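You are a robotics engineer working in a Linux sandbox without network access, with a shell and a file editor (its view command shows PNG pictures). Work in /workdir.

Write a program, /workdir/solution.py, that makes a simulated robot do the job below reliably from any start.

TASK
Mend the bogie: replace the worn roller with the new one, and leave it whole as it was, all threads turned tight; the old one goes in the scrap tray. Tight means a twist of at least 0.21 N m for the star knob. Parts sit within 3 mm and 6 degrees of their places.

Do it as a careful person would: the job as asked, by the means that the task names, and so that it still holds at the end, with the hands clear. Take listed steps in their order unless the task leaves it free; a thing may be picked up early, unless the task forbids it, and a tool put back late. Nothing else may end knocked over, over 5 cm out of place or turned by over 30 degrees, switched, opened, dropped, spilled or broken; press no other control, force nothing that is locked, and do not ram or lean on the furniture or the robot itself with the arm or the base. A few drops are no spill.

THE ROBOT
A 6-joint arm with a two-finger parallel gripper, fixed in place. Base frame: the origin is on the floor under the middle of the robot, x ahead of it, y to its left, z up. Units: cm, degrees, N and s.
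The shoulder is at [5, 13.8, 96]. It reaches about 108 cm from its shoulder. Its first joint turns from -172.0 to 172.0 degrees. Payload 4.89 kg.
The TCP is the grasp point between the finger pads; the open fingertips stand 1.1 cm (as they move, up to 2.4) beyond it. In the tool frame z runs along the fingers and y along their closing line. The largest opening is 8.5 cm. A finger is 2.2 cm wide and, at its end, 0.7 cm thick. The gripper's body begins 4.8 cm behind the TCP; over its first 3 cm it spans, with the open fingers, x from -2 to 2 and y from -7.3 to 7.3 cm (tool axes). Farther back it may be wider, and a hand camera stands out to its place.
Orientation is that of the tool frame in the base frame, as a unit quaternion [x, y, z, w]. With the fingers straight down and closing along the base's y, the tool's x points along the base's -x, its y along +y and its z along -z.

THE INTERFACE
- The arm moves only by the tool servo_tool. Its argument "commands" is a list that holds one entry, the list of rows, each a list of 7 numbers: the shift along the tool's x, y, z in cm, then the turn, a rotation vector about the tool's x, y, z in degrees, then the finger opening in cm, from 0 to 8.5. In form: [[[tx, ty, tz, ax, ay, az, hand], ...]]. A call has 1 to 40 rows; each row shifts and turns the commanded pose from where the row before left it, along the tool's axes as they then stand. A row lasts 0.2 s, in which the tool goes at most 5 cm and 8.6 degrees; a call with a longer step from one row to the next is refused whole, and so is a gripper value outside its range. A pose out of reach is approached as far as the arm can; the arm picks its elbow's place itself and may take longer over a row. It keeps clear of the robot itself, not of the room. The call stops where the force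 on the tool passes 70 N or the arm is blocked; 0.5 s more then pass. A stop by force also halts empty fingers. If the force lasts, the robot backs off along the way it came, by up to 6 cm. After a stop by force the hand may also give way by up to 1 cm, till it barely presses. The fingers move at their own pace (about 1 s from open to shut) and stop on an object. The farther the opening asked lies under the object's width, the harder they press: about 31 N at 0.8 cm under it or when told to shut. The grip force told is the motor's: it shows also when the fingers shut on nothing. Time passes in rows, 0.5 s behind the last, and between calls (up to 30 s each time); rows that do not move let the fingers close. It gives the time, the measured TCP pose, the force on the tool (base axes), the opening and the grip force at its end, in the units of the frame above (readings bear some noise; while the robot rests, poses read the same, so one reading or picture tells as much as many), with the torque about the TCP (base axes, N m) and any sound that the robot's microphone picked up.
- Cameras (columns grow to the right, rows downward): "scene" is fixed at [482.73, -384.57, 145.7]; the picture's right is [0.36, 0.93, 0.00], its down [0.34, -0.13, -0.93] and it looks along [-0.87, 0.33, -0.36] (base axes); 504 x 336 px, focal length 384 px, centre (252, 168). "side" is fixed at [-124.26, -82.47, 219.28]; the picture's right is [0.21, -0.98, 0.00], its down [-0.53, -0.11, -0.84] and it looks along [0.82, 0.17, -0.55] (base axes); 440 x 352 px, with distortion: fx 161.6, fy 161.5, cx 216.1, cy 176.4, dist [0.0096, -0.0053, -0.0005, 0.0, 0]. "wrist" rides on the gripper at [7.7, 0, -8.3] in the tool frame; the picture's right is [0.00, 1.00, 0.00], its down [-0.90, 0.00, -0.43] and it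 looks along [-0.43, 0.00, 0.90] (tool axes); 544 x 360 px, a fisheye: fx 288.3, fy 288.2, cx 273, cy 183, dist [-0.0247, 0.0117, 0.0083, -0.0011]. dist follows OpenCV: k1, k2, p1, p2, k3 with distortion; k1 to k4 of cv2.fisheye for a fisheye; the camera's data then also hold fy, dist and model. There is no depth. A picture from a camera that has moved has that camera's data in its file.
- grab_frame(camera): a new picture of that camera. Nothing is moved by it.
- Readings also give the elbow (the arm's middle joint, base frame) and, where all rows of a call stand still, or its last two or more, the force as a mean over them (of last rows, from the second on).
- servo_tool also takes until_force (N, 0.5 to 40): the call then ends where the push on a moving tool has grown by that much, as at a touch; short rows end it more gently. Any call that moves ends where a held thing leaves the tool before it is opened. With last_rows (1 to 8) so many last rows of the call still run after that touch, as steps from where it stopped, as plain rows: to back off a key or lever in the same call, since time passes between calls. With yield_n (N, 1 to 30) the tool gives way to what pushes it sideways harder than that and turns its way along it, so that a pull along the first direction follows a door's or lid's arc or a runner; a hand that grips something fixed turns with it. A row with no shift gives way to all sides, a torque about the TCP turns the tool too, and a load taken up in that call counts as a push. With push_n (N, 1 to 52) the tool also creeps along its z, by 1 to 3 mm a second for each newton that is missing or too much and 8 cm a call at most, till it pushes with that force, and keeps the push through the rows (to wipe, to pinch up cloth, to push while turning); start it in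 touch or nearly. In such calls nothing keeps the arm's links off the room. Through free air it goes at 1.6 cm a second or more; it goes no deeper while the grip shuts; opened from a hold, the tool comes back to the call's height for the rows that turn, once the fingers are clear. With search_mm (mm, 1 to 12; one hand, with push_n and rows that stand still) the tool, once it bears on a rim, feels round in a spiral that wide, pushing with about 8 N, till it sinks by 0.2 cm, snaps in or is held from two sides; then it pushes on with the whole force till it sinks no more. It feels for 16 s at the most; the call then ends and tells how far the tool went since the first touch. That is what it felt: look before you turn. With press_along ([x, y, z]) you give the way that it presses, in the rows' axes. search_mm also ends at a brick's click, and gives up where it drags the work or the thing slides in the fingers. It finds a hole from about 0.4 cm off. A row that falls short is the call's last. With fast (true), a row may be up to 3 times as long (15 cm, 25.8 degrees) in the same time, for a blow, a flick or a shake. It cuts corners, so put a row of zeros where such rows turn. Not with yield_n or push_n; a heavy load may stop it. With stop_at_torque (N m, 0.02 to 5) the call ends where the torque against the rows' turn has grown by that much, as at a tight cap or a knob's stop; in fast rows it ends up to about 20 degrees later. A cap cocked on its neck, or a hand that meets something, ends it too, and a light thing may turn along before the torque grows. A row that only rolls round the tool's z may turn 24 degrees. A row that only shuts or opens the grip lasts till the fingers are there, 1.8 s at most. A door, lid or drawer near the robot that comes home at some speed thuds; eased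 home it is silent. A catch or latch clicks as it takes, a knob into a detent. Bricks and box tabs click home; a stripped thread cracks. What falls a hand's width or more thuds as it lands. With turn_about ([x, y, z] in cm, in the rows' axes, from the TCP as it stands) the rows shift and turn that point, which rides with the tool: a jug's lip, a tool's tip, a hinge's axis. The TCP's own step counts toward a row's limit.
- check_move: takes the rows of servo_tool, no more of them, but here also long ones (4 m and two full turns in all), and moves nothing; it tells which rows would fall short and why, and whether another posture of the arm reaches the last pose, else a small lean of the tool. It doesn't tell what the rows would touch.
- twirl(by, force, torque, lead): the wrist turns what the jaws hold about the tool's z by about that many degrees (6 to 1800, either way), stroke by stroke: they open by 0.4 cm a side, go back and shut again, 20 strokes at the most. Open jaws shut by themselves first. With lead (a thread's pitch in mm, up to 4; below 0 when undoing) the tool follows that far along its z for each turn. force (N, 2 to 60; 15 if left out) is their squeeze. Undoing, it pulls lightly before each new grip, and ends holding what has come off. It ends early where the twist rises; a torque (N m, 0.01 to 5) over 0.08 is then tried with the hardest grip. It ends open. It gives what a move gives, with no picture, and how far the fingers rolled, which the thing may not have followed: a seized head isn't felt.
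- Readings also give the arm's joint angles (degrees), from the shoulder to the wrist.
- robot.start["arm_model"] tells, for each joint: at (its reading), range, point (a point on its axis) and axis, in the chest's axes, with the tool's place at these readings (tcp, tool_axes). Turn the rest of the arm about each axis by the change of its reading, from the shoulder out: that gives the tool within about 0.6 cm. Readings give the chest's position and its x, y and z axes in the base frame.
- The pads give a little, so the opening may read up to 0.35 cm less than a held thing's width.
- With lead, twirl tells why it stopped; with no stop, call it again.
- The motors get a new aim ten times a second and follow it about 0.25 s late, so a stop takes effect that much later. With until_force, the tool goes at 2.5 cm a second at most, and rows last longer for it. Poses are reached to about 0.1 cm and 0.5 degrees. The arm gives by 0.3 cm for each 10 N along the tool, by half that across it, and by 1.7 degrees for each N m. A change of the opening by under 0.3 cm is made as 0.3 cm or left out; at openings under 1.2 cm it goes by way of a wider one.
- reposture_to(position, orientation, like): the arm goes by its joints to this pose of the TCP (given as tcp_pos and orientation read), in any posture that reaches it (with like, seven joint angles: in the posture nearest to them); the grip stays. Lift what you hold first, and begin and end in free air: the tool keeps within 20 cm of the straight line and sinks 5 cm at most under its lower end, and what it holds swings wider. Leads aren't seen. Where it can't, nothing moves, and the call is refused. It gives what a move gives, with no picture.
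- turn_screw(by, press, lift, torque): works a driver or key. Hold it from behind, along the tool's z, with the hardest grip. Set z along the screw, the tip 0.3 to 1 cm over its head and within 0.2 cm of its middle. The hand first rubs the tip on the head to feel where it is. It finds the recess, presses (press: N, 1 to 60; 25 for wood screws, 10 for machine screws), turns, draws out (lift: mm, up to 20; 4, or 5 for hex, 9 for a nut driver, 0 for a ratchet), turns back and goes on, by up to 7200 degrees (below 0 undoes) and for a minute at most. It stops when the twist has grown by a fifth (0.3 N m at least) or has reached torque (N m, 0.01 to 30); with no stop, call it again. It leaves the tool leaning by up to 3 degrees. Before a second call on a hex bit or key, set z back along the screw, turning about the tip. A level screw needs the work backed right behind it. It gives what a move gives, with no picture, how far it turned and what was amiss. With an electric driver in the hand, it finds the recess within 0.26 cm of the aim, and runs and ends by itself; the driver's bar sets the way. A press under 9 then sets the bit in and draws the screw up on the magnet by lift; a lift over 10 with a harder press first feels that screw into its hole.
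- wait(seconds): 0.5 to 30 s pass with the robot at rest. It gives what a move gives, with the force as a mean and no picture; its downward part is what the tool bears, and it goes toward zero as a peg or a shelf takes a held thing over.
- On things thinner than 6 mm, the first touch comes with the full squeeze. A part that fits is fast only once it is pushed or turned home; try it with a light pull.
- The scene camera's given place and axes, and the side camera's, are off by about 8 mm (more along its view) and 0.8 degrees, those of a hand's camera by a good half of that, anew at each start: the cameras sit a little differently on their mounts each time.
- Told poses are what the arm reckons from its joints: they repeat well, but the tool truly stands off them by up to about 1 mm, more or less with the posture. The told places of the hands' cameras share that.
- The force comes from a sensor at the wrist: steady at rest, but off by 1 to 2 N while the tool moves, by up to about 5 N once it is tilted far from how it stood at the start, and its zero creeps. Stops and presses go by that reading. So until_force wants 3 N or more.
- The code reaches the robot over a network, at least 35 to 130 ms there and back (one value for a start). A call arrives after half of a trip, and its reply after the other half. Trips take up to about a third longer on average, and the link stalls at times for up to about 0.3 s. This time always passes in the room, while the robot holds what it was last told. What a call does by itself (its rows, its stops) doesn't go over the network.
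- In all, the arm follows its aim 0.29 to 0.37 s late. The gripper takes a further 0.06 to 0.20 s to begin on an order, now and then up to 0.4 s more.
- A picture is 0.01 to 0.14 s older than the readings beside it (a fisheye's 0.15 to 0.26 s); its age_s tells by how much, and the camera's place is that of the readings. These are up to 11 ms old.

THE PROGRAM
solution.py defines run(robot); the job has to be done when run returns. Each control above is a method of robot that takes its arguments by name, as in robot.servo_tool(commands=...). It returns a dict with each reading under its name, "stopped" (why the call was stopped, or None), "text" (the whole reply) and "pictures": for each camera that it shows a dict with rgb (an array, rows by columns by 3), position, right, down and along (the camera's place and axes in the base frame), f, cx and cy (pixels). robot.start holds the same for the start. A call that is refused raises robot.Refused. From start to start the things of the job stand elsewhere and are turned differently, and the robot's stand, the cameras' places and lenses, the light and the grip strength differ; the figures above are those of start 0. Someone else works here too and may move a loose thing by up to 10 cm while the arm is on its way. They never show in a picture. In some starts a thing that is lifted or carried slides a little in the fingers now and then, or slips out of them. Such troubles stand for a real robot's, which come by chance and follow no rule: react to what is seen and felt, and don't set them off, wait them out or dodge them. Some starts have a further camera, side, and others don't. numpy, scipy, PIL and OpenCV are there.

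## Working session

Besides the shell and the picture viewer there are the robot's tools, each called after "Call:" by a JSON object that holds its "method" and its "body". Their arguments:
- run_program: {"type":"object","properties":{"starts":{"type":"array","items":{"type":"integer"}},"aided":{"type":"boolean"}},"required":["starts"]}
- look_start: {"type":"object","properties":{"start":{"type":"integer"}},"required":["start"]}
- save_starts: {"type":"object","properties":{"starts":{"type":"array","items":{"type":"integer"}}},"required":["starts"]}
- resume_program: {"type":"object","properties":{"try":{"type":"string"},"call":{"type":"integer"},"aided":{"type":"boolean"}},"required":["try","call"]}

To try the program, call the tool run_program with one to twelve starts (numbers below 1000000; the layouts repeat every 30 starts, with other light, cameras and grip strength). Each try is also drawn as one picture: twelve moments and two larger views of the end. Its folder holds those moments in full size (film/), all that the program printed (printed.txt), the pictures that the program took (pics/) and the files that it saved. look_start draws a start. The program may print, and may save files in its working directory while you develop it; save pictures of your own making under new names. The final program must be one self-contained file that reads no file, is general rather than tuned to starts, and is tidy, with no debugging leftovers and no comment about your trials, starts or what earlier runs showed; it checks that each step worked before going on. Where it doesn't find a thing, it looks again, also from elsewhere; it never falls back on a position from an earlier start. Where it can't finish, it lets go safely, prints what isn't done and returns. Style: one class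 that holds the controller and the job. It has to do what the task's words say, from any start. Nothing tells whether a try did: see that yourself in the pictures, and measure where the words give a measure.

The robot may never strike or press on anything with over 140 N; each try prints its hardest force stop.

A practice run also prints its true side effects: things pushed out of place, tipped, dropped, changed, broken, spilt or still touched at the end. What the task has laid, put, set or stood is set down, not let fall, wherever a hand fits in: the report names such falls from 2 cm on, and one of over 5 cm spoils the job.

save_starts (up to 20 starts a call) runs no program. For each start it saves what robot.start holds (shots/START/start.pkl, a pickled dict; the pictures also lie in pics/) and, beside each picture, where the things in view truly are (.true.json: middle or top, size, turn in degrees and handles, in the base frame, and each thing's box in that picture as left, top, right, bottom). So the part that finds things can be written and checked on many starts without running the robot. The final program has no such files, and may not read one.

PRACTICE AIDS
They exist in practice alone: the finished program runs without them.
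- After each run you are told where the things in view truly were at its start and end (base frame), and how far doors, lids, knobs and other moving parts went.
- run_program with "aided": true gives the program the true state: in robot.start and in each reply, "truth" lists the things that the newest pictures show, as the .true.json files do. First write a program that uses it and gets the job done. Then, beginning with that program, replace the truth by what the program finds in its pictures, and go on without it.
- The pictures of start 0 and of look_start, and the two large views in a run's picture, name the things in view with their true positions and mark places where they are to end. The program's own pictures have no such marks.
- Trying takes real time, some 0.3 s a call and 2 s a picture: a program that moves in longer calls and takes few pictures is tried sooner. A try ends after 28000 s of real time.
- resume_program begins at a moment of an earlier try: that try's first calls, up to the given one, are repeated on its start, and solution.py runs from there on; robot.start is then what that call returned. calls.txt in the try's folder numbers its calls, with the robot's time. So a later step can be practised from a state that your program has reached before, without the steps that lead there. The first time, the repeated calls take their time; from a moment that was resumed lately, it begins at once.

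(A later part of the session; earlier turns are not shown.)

Call:
{"method": "run_program", "body": {"starts": [196,197,198,199,200,201,202,203,204,205,206,207]}}

```text
start 196: the program ran to its end; ended at 615 s after 243 calls; force stops 0; side effects: none; picture: runs/052_start196/film.png
truly, at the start (base frame, cm): bogie base middle [48.8, 69.2, 78.1], turned 28.0 degrees; bronze spacer middle [44.8, 67.1, 79.8], turned 28.0 degrees; roller middle [44.8, 67.1, 77.8], turned 28.0 degrees; roller middle [39.4, 55.9, 75.5], turned 60.0 degrees; bridge plate middle [48.8, 69.2, 80.9], turned 28.0 degrees; star knob middle [44.8, 67.1, 82.1], turned 28.0 degrees; star knob middle [52.9, 71.4, 82.1], turned 28.0 degrees; worn roller middle [52.9, 71.4, 77.8], turned 28.0 degrees; scrap top [70.0, 62.2, 74.4], turned 3.0 degrees
truly, at the end (base frame, cm): bogie base middle [48.8, 69.3, 78.1], turned 28.0 degrees; roller middle [44.7, 67.2, 77.8], turned 28.0 degrees; roller middle [52.9, 71.5, 77.8], turned -134.0 degrees; bridge plate middle [48.8, 69.4, 80.9], turned 28.0 degrees; star knob middle [44.7, 67.2, 82.1], turned 61.0 degrees; star knob middle [52.9, 71.5, 82.1], turned -32.0 degrees; scrap top [70.0, 62.2, 74.4], turned 3.0 degrees; leaflet middle [47.1, 96.4, 87.3], turned 1.0 degrees; scrap tray middle [70.0, 62.2, 75.6], turned 3.0 degrees
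second knob: turned with 0.33 N m
first knob: the fingers did not close on it
first knob: turned with 0.35 N m
The bogie is mended.

start 197: the program ran to its end; ended at 603 s after 247 calls; force stops 0; side effects: none; picture: runs/052_start197/film.png
truly, at the start (base frame, cm): bogie base middle [27.8, 64.8, 78.1], turned -46.0 degrees; roller middle [24.6, 68.1, 77.8], turned -46.0 degrees; roller middle [5.1, 68.9, 75.5], turned -28.0 degrees; bridge plate middle [27.8, 64.8, 80.9], turned -46.0 degrees; star knob middle [24.6, 68.1, 82.1], turned -46.0 degrees; star knob middle [31.0, 61.5, 82.1], turned -46.0 degrees; worn roller middle [31.0, 61.5, 77.8], turned -46.0 degrees; scrap top [55.0, 67.2, 74.4], turned 3.0 degrees
truly, at the end (base frame, cm): bogie base middle [27.9, 64.8, 78.1], turned -46.0 degrees; roller middle [24.7, 68.1, 77.8], turned -46.0 degrees; roller middle [31.1, 61.5, 77.8], turned 56.0 degrees; bridge plate middle [27.9, 64.9, 80.9], turned -46.0 degrees; star knob middle [24.7, 68.1, 82.1], turned -82.0 degrees; star knob middle [31.1, 61.5, 82.1], turned 142.0 degrees; leaflet middle [13.5, 94.2, 87.3], turned 6.0 degrees; scrap tray middle [55.0, 67.2, 75.6], turned 3.0 degrees
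spacer: the fingers did not close on it
second knob: turned with 0.34 N m
first knob: turned with 0.32 N m
The bogie is mended.

start 198: the program ran to its end; ended at 552 s after 223 calls; force stops 0; side effects: none; picture: runs/052_start198/film.png
truly, at the start (base frame, cm): bogie base middle [26.2, 44.4, 78.1], turned -22.0 degrees; roller middle [22.0, 46.1, 77.8], turned -22.0 degrees; roller middle [7.8, 60.3, 75.5], turned 44.0 degrees; bridge plate middle [26.2, 44.4, 80.9], turned -22.0 degrees; star knob middle [22.0, 46.1, 82.1], turned -22.0 degrees; star knob middle [30.5, 42.7, 82.1], turned -22.0 degrees; worn roller middle [30.5, 42.7, 77.8], turned -22.0 degrees; scrap top [60.0, 57.2, 74.4], turned 3.0 degrees
truly, at the end (base frame, cm): bogie base middle [26.0, 44.4, 78.1], turned -21.0 degrees; roller middle [21.7, 46.1, 77.8], turned -21.0 degrees; roller middle [30.3, 42.8, 77.8], turned 161.0 degrees; bridge plate middle [26.0, 44.5, 80.9], turned -21.0 degrees; star knob middle [21.7, 46.1, 82.1], turned -66.0 degrees; star knob middle [30.3, 42.8, 82.1], turned -24.0 degrees; worn roller middle [60.1, 57.1, 75.9], turned -91.0 degrees; scrap top [60.0, 57.2, 74.4], turned 3.0 degrees; leaflet middle [34.3, 84.1, 87.3], turned -15.0 degrees
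second knob: turned with 0.32 N m
first knob: turned with 0.33 N m
The bogie is mended.

start 199: the program ran to its end; ended at 541 s after 226 calls; force stops 0; side effects: none; picture: runs/052_start199/film.png
truly, at the start (base frame, cm): bogie base middle [49.2, 48.1, 78.1], turned 7.0 degrees; roller middle [44.6, 47.5, 77.8], turned 7.0 degrees; roller middle [9.2, 68.0, 75.5], turned -114.0 degrees; bridge plate middle [49.2, 48.1, 80.9], turned 7.0 degrees; star knob middle [44.6, 47.5, 82.1], turned 7.0 degrees; star knob middle [53.8, 48.6, 82.1], turned 7.0 degrees; worn roller middle [53.8, 48.6, 77.8], turned 7.0 degrees; scrap top [70.0, 57.2, 74.4], turned 3.0 degrees; oil can middle [-10.0, 89.7, 83.3], turned 15.0 degrees
truly, at the end (base frame, cm): bogie base middle [49.2, 48.1, 78.1], turned 6.0 degrees; roller middle [44.6, 47.6, 77.8], turned 6.0 degrees; roller middle [53.8, 48.7, 77.8], turned 32.0 degrees; bridge plate middle [49.2, 48.1, 80.9], turned 6.0 degrees; star knob middle [44.6, 47.6, 82.1], turned -56.0 degrees; star knob middle [53.8, 48.6, 82.1], turned -46.0 degrees; worn roller middle [70.1, 56.9, 75.9], turned -90.0 degrees; scrap top [70.0, 57.2, 74.4], turned 3.0 degrees; scrap tray middle [70.0, 57.2, 75.6], turned 3.0 degrees; leaflet middle [52.0, 82.1, 87.3], turned 2.0 degrees
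second knob: turned with 0.36 N m
first knob: turned with 0.32 N m
The bogie is mended.

start 200: the program ran to its end; ended at 596 s after 239 calls; force stops 0; side effects: none; picture: runs/052_start200/film.png
truly, at the start (base frame, cm): bogie base middle [47.0, 55.0, 78.1], turned 51.0 degrees; roller middle [44.1, 51.4, 77.8], turned 51.0 degrees; roller middle [20.5, 60.8, 75.5], turned -38.0 degrees; bridge plate middle [47.0, 55.0, 80.9], turned 51.0 degrees; star knob middle [44.1, 51.4, 82.1], turned 51.0 degrees; star knob middle [49.9, 58.6, 82.1], turned 51.0 degrees; worn roller middle [49.9, 58.6, 77.8], turned 51.0 degrees; scrap top [75.0, 62.2, 74.4], turned 3.0 degrees
truly, at the end (base frame, cm): bogie base middle [47.0, 54.9, 78.1], turned 51.0 degrees; roller middle [44.1, 51.4, 77.8], turned 51.0 degrees; roller middle [49.9, 58.5, 77.8], turned 159.0 degrees; bridge plate middle [47.0, 55.0, 80.9], turned 51.0 degrees; star knob middle [44.1, 51.4, 82.1], turned -13.0 degrees; star knob middle [49.9, 58.5, 82.1], turned -41.0 degrees; worn roller middle [73.6, 60.7, 75.9], turned -97.0 degrees; scrap top [75.0, 62.2, 74.4], turned 3.0 degrees; scrap tray middle [75.0, 62.2, 75.6], turned 3.0 degrees; leaflet middle [42.7, 91.8, 87.3], turned 14.0 degrees
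spacer: the fingers did not close on it
second knob: turned with 0.33 N m
first knob: turned with 0.31 N m
The bogie is mended.

start 201: the program ran to its end; ended at 553 s after 225 calls; force stops 0; side effects: none; picture: runs/052_start201/film.png
truly, at the start (base frame, cm): bogie base middle [47.0, 62.6, 78.1], turned 18.0 degrees; roller middle [42.7, 61.2, 77.8], turned 18.0 degrees; roller middle [19.4, 53.5, 75.5], turned -72.0 degrees; bridge plate middle [47.0, 62.6, 80.9], turned 18.0 degrees; star knob middle [42.7, 61.2, 82.1], turned 18.0 degrees; star knob middle [51.4, 64.0, 82.1], turned 18.0 degrees; worn roller middle [51.4, 64.0, 77.8], turned 18.0 degrees; scrap top [70.0, 62.2, 74.4], turned 3.0 degrees
truly, at the end (base frame, cm): bogie base middle [46.9, 62.8, 78.1], turned 18.0 degrees; roller middle [42.5, 61.3, 77.8], turned 18.0 degrees; roller middle [51.2, 64.2, 77.8], turned 79.0 degrees; bridge plate middle [46.8, 62.7, 80.9], turned 18.0 degrees; star knob middle [42.5, 61.3, 82.1], turned -51.0 degrees; star knob middle [51.3, 64.2, 82.1], turned -59.0 degrees; worn roller middle [69.6, 61.8, 75.9], turned -90.0 degrees; scrap top [70.0, 62.2, 74.4], turned 3.0 degrees; leaflet middle [33.4, 86.1, 87.3], turned -5.0 degrees; scrap tray middle [70.0, 62.2, 75.6], turned 3.0 degrees
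second knob: turned with 0.32 N m
first knob: turned with 0.37 N m
The bogie is mended.

start 202: the program ran to its end; ended at 651 s after 257 calls; force stops 0; side effects: none; picture: runs/052_start202/film.png
truly, at the start (base frame, cm): bogie base middle [43.3, 73.8, 78.1], turned -39.0 degrees; bronze spacer middle [39.7, 76.7, 79.8], turned -39.0 degrees; roller middle [39.7, 76.7, 77.8], turned -39.0 degrees; bronze spacer middle [46.8, 70.8, 79.8], turned -39.0 degrees; roller middle [46.9, 48.1, 75.5], turned -82.0 degrees; bridge plate middle [43.3, 73.8, 80.9], turned -39.0 degrees; star knob middle [39.7, 76.7, 82.1], turned -39.0 degrees; star knob middle [46.8, 70.8, 82.1], turned -39.0 degrees; worn roller middle [46.8, 70.8, 77.8], turned -39.0 degrees; scrap top [70.0, 67.2, 74.4], turned 3.0 degrees
truly, at the end (base frame, cm): bogie base middle [43.5, 73.7, 78.1], turned -39.0 degrees; roller middle [40.0, 76.6, 77.8], turned -39.0 degrees; roller middle [47.1, 70.8, 77.8], turned 17.0 degrees; bridge plate middle [43.6, 73.7, 80.9], turned -39.0 degrees; star knob middle [40.0, 76.6, 82.1], turned -84.0 degrees; star knob middle [47.1, 70.8, 82.1], turned 111.0 degrees; worn roller middle [68.9, 65.9, 75.9], turned -92.0 degrees; scrap top [70.0, 67.2, 74.4], turned 3.0 degrees; leaflet middle [45.1, 98.9, 87.3], turned 0.0 degrees; scrap tray middle [70.0, 67.2, 75.6], turned 3.0 degrees
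second knob: the fingers did not close on it
second knob: turned with 0.40 N m
first knob: turned with 0.37 N m
The bogie is mended.

start 203: the program ran to its end; ended at 547 s after 230 calls; force stops 0; side effects: none; picture: runs/052_start203/film.png
truly, at the start (base frame, cm): bogie base middle [26.0, 42.1, 78.1], turned 27.0 degrees; roller middle [21.9, 40.0, 77.8], turned 27.0 degrees; roller middle [7.2, 71.1, 75.5], turned -128.0 degrees; bridge plate middle [26.0, 42.1, 80.9], turned 27.0 degrees; star knob middle [21.9, 40.0, 82.1], turned 27.0 degrees; star knob middle [30.1, 44.2, 82.1], turned 27.0 degrees; worn roller middle [30.1, 44.2, 77.8], turned 27.0 degrees; scrap top [53.1, 54.9, 74.4], turned -65.0 degrees
truly, at the end (base frame, cm): bogie base middle [26.0, 42.0, 78.1], turned 27.0 degrees; roller middle [21.9, 39.9, 77.8], turned 27.0 degrees; roller middle [30.1, 44.2, 77.8], turned 33.0 degrees; bridge plate middle [26.1, 42.1, 80.9], turned 28.0 degrees; star knob middle [21.9, 39.9, 82.1], turned -12.0 degrees; star knob middle [30.1, 44.1, 82.1], turned -68.0 degrees; worn roller middle [52.7, 54.7, 75.9], turned -155.0 degrees; scrap tray middle [53.1, 54.9, 75.6], turned -65.0 degrees
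second knob: turned with 0.33 N m
first knob: turned with 0.35 N m
The bogie is mended.

start 204: the program ran to its end; ended at 559 s after 219 calls; force stops 0; side effects: none; picture: runs/052_start204/film.png
truly, at the start (base frame, cm): bogie base middle [25.0, 64.7, 78.1], turned -8.0 degrees; roller middle [20.5, 65.4, 77.8], turned -8.0 degrees; roller middle [12.3, 50.8, 75.5], turned -175.0 degrees; bridge plate middle [25.0, 64.7, 80.9], turned -8.0 degrees; star knob middle [20.5, 65.4, 82.1], turned -8.0 degrees; star knob middle [29.6, 64.1, 82.1], turned -8.0 degrees; worn roller middle [29.6, 64.1, 77.8], turned -8.0 degrees; scrap top [60.0, 62.2, 74.4], turned 3.0 degrees; leaflet middle [24.4, 90.9, 87.3], turned -3.0 degrees
truly, at the end (base frame, cm): bogie base middle [25.1, 64.7, 78.1], turned -8.0 degrees; roller middle [20.5, 65.4, 77.8], turned -8.0 degrees; roller middle [29.6, 64.1, 77.8], turned -48.0 degrees; bridge plate middle [25.1, 64.7, 80.9], turned -8.0 degrees; star knob middle [20.5, 65.4, 82.1], turned -71.0 degrees; star knob middle [29.6, 64.1, 82.1], turned -45.0 degrees; worn roller middle [59.9, 61.9, 75.9], turned -90.0 degrees; leaflet middle [24.4, 90.9, 87.3], turned -3.0 degrees
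second knob: turned with 0.32 N m
first knob: turned with 0.35 N m
The bogie is mended.

start 205: the program ran to its end; ended at 561 s after 222 calls; force stops 0; side effects: none; picture: runs/052_start205/film.png
truly, at the start (base frame, cm): bogie base middle [49.9, 62.1, 78.1], turned -33.0 degrees; bronze spacer middle [46.1, 64.7, 75.7], turned -33.0 degrees; roller middle [46.1, 64.7, 77.8], turned -33.0 degrees; bronze spacer middle [53.8, 59.6, 79.8], turned -33.0 degrees; roller middle [31.8, 62.3, 75.5], turned -73.0 degrees; bridge plate middle [49.9, 62.1, 80.9], turned -33.0 degrees; star knob middle [53.8, 59.6, 82.1], turned -33.0 degrees; worn roller middle [53.8, 59.6, 77.8], turned -33.0 degrees; scrap top [75.0, 57.2, 74.4], turned 3.0 degrees
truly, at the end (base frame, cm): bogie base middle [50.0, 62.1, 78.1], turned -34.0 degrees; roller middle [46.2, 64.7, 77.8], turned -34.0 degrees; roller middle [53.9, 59.6, 77.8], turned 35.0 degrees; bridge plate middle [50.1, 62.1, 80.9], turned -34.0 degrees; star knob middle [46.2, 64.7, 82.1], turned -100.0 degrees; star knob middle [53.9, 59.6, 82.1], turned -61.0 degrees; worn roller middle [73.6, 56.0, 75.9], turned -90.0 degrees; scrap top [75.0, 57.2, 74.4], turned 3.0 degrees; leaflet middle [50.4, 88.7, 87.3], turned -9.0 degrees; scrap tray middle [75.0, 57.2, 75.6], turned 3.0 degrees
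second knob: turned with 0.33 N m
first knob: turned with 0.38 N m
The bogie is mended.

start 206: the program ran to its end; ended at 554 s after 224 calls; force stops 0; side effects: none; picture: runs/052_start206/film.png
truly, at the start (base frame, cm): bogie base middle [19.4, 53.0, 78.1], turned -21.0 degrees; roller middle [15.1, 54.6, 77.8], turned -21.0 degrees; roller middle [16.3, 74.8, 75.5], turned -142.0 degrees; bridge plate middle [19.4, 53.0, 80.9], turned -21.0 degrees; star knob middle [15.1, 54.6, 82.1], turned -21.0 degrees; star knob middle [23.7, 51.3, 82.1], turned -21.0 degrees; worn roller middle [23.7, 51.3, 77.8], turned -21.0 degrees; scrap top [33.3, 76.8, 74.4], turned 177.0 degrees
truly, at the end (base frame, cm): bogie base middle [19.4, 53.0, 78.1], turned -21.0 degrees; roller middle [15.1, 54.7, 77.8], turned -21.0 degrees; roller middle [23.7, 51.3, 77.8], turned -49.0 degrees; bridge plate middle [19.4, 53.0, 80.9], turned -21.0 degrees; star knob middle [15.1, 54.7, 82.1], turned -81.0 degrees; star knob middle [23.7, 51.3, 82.1], turned -53.0 degrees; worn roller middle [33.4, 76.1, 75.9], turned -90.0 degrees; scrap top [33.3, 76.8, 74.4], turned 177.0 degrees; scrap tray middle [33.3, 76.8, 75.6], turned 177.0 degrees
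second knob: turned with 0.36 N m
first knob: turned with 0.33 N m
The bogie is mended.

start 207: the program ran to its end; ended at 556 s after 222 calls; force stops 0; side effects: none; picture: runs/052_start207/film.png
truly, at the start (base frame, cm): bogie base middle [42.6, 36.3, 78.1], turned 46.0 degrees; roller middle [39.4, 33.0, 77.8], turned 46.0 degrees; roller middle [21.4, 44.4, 75.5], turned -101.0 degrees; bridge plate middle [42.6, 36.3, 80.9], turned 46.0 degrees; star knob middle [39.4, 33.0, 82.1], turned 46.0 degrees; star knob middle [45.8, 39.6, 82.1], turned 46.0 degrees; worn roller middle [45.8, 39.6, 77.8], turned 46.0 degrees; scrap top [70.0, 57.2, 74.4], turned 3.0 degrees
truly, at the end (base frame, cm): bogie base middle [42.6, 36.3, 78.1], turned 46.0 degrees; roller middle [39.4, 33.0, 77.8], turned 46.0 degrees; roller middle [45.8, 39.6, 77.8], turned 87.0 degrees; bridge plate middle [42.7, 36.3, 80.9], turned 47.0 degrees; star knob middle [39.4, 33.0, 82.1], turned 5.0 degrees; star knob middle [45.8, 39.6, 82.1], turned -79.0 degrees; worn roller middle [70.0, 57.1, 75.9], turned -90.0 degrees; scrap top [70.0, 57.2, 74.4], turned 3.0 degrees
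second knob: turned with 0.31 N m
first knob: turned with 0.39 N m
The bogie is mended.
```

```bash
cd /workdir && python3 dev/endcheck.py 052; ls runs/052_start196/film runs/052_start197/film; ls runs/052_start196/pics | tail -5
```

```text
runs/052_start196/film:
00_0s.png
01_32s.png
02_62s.png
03_93s.png
04_121s.png
05_155s.png
06_203s.png
07_253s.png
08_320s.png
09_410s.png
10_513s.png
11_615s.png

runs/052_start197/film:
00_0s.png
01_30s.png
02_58s.png
03_89s.png
04_116s.png
05_148s.png
06_198s.png
07_246s.png
08_310s.png
09_391s.png
10_488s.png
11_603s.png
252_wrist.png
257_wrist.json
257_wrist.png
259_wrist.json
259_wrist.png
```

View /workdir/pics/end.png

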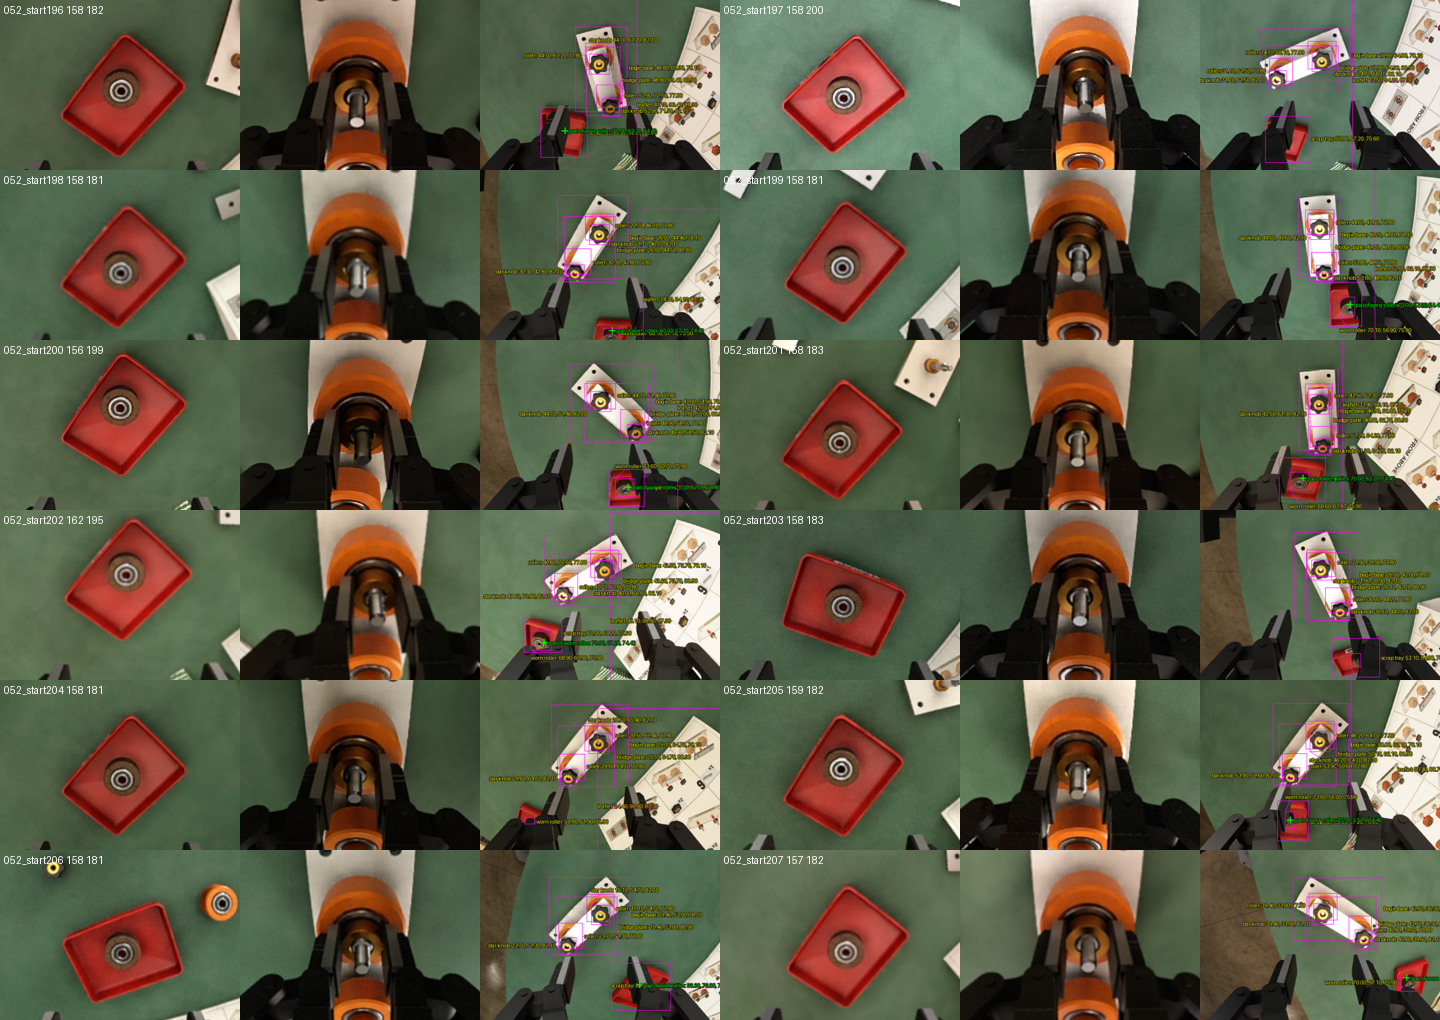

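View /workdir/runs/052_start196/film.png

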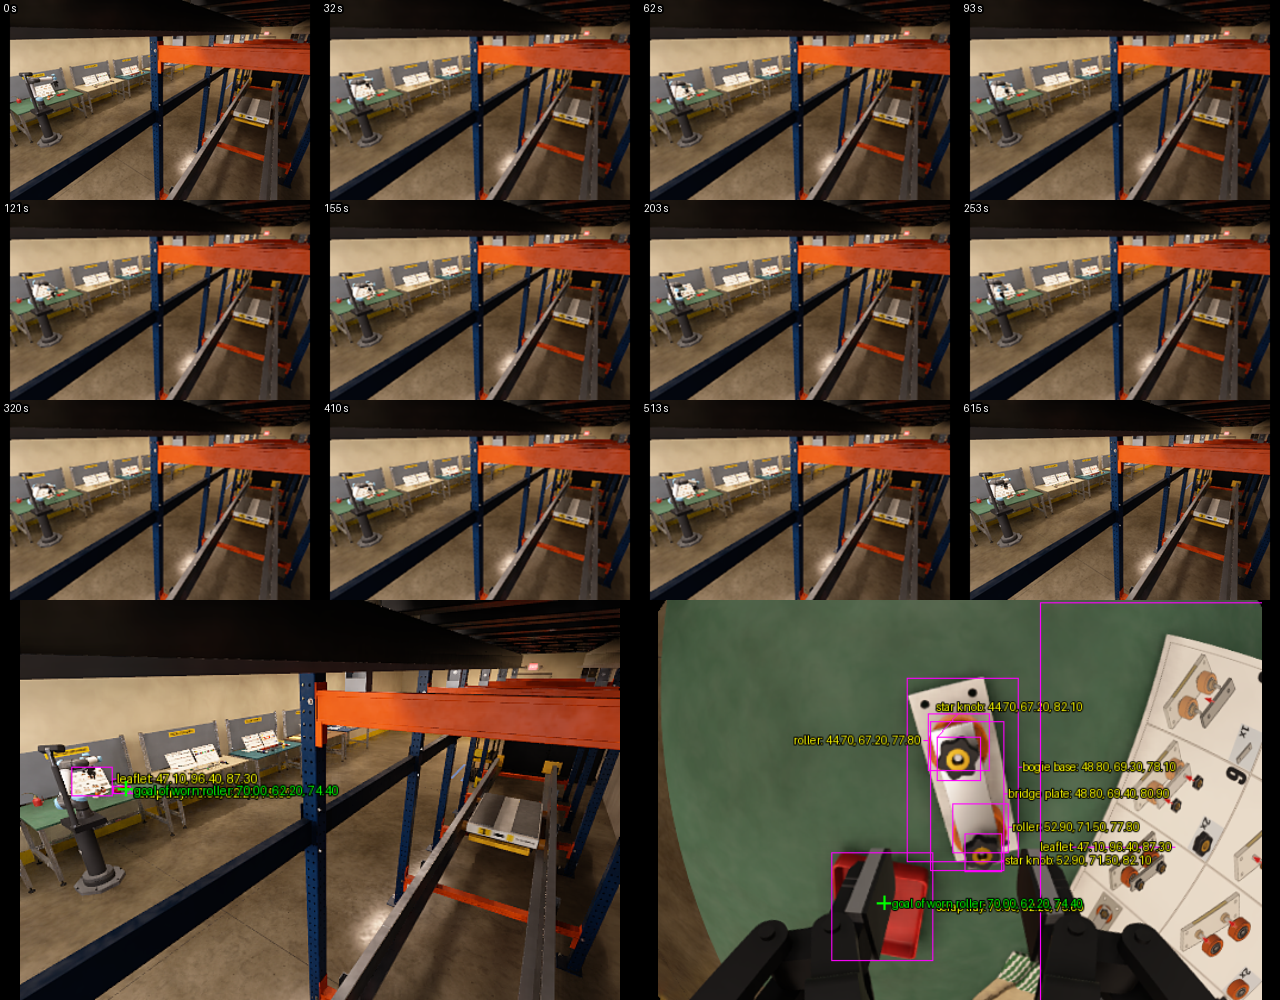

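View /workdir/runs/052_start197/film.png

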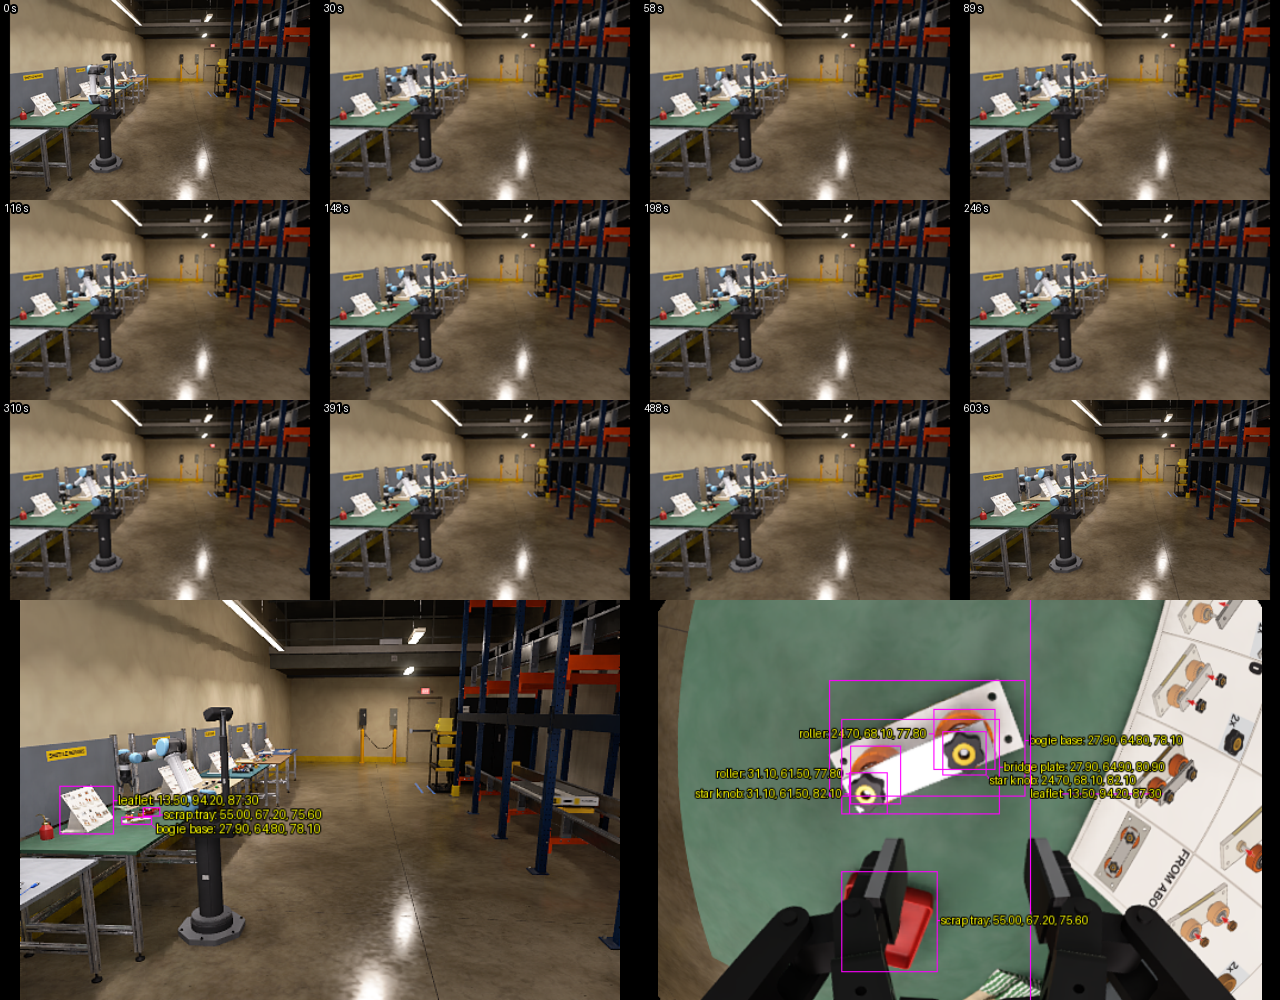

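```bash
cd /workdir && cmp solution.py dev/main_v9.py && echo "file unchanged"; echo tries $(ls -d runs/051_* runs/052_* | wc -l); echo mended $(grep -l "The bogie is mended" runs/05[12]_*/printed.txt | wc -l); echo missed $(cat runs/05[12]_*/printed.txt | grep -c "did not close"); grep -vE "did not close|turned with|is mended" runs/05[12]_*/printed.txt; cat runs/05[12]_*/printed.txt | grep -oE "[0-9.]+ N m" | sort | sed -n '1p;$p'
```

```text
file unchanged
tries 24
mended 24
missed 11
runs/051_start191/printed.txt:worn roller: it slipped out of the fingers
runs/051_start8807/printed.txt:new roller: it slipped out of the fingers
0.31 N m
0.44 N m
```

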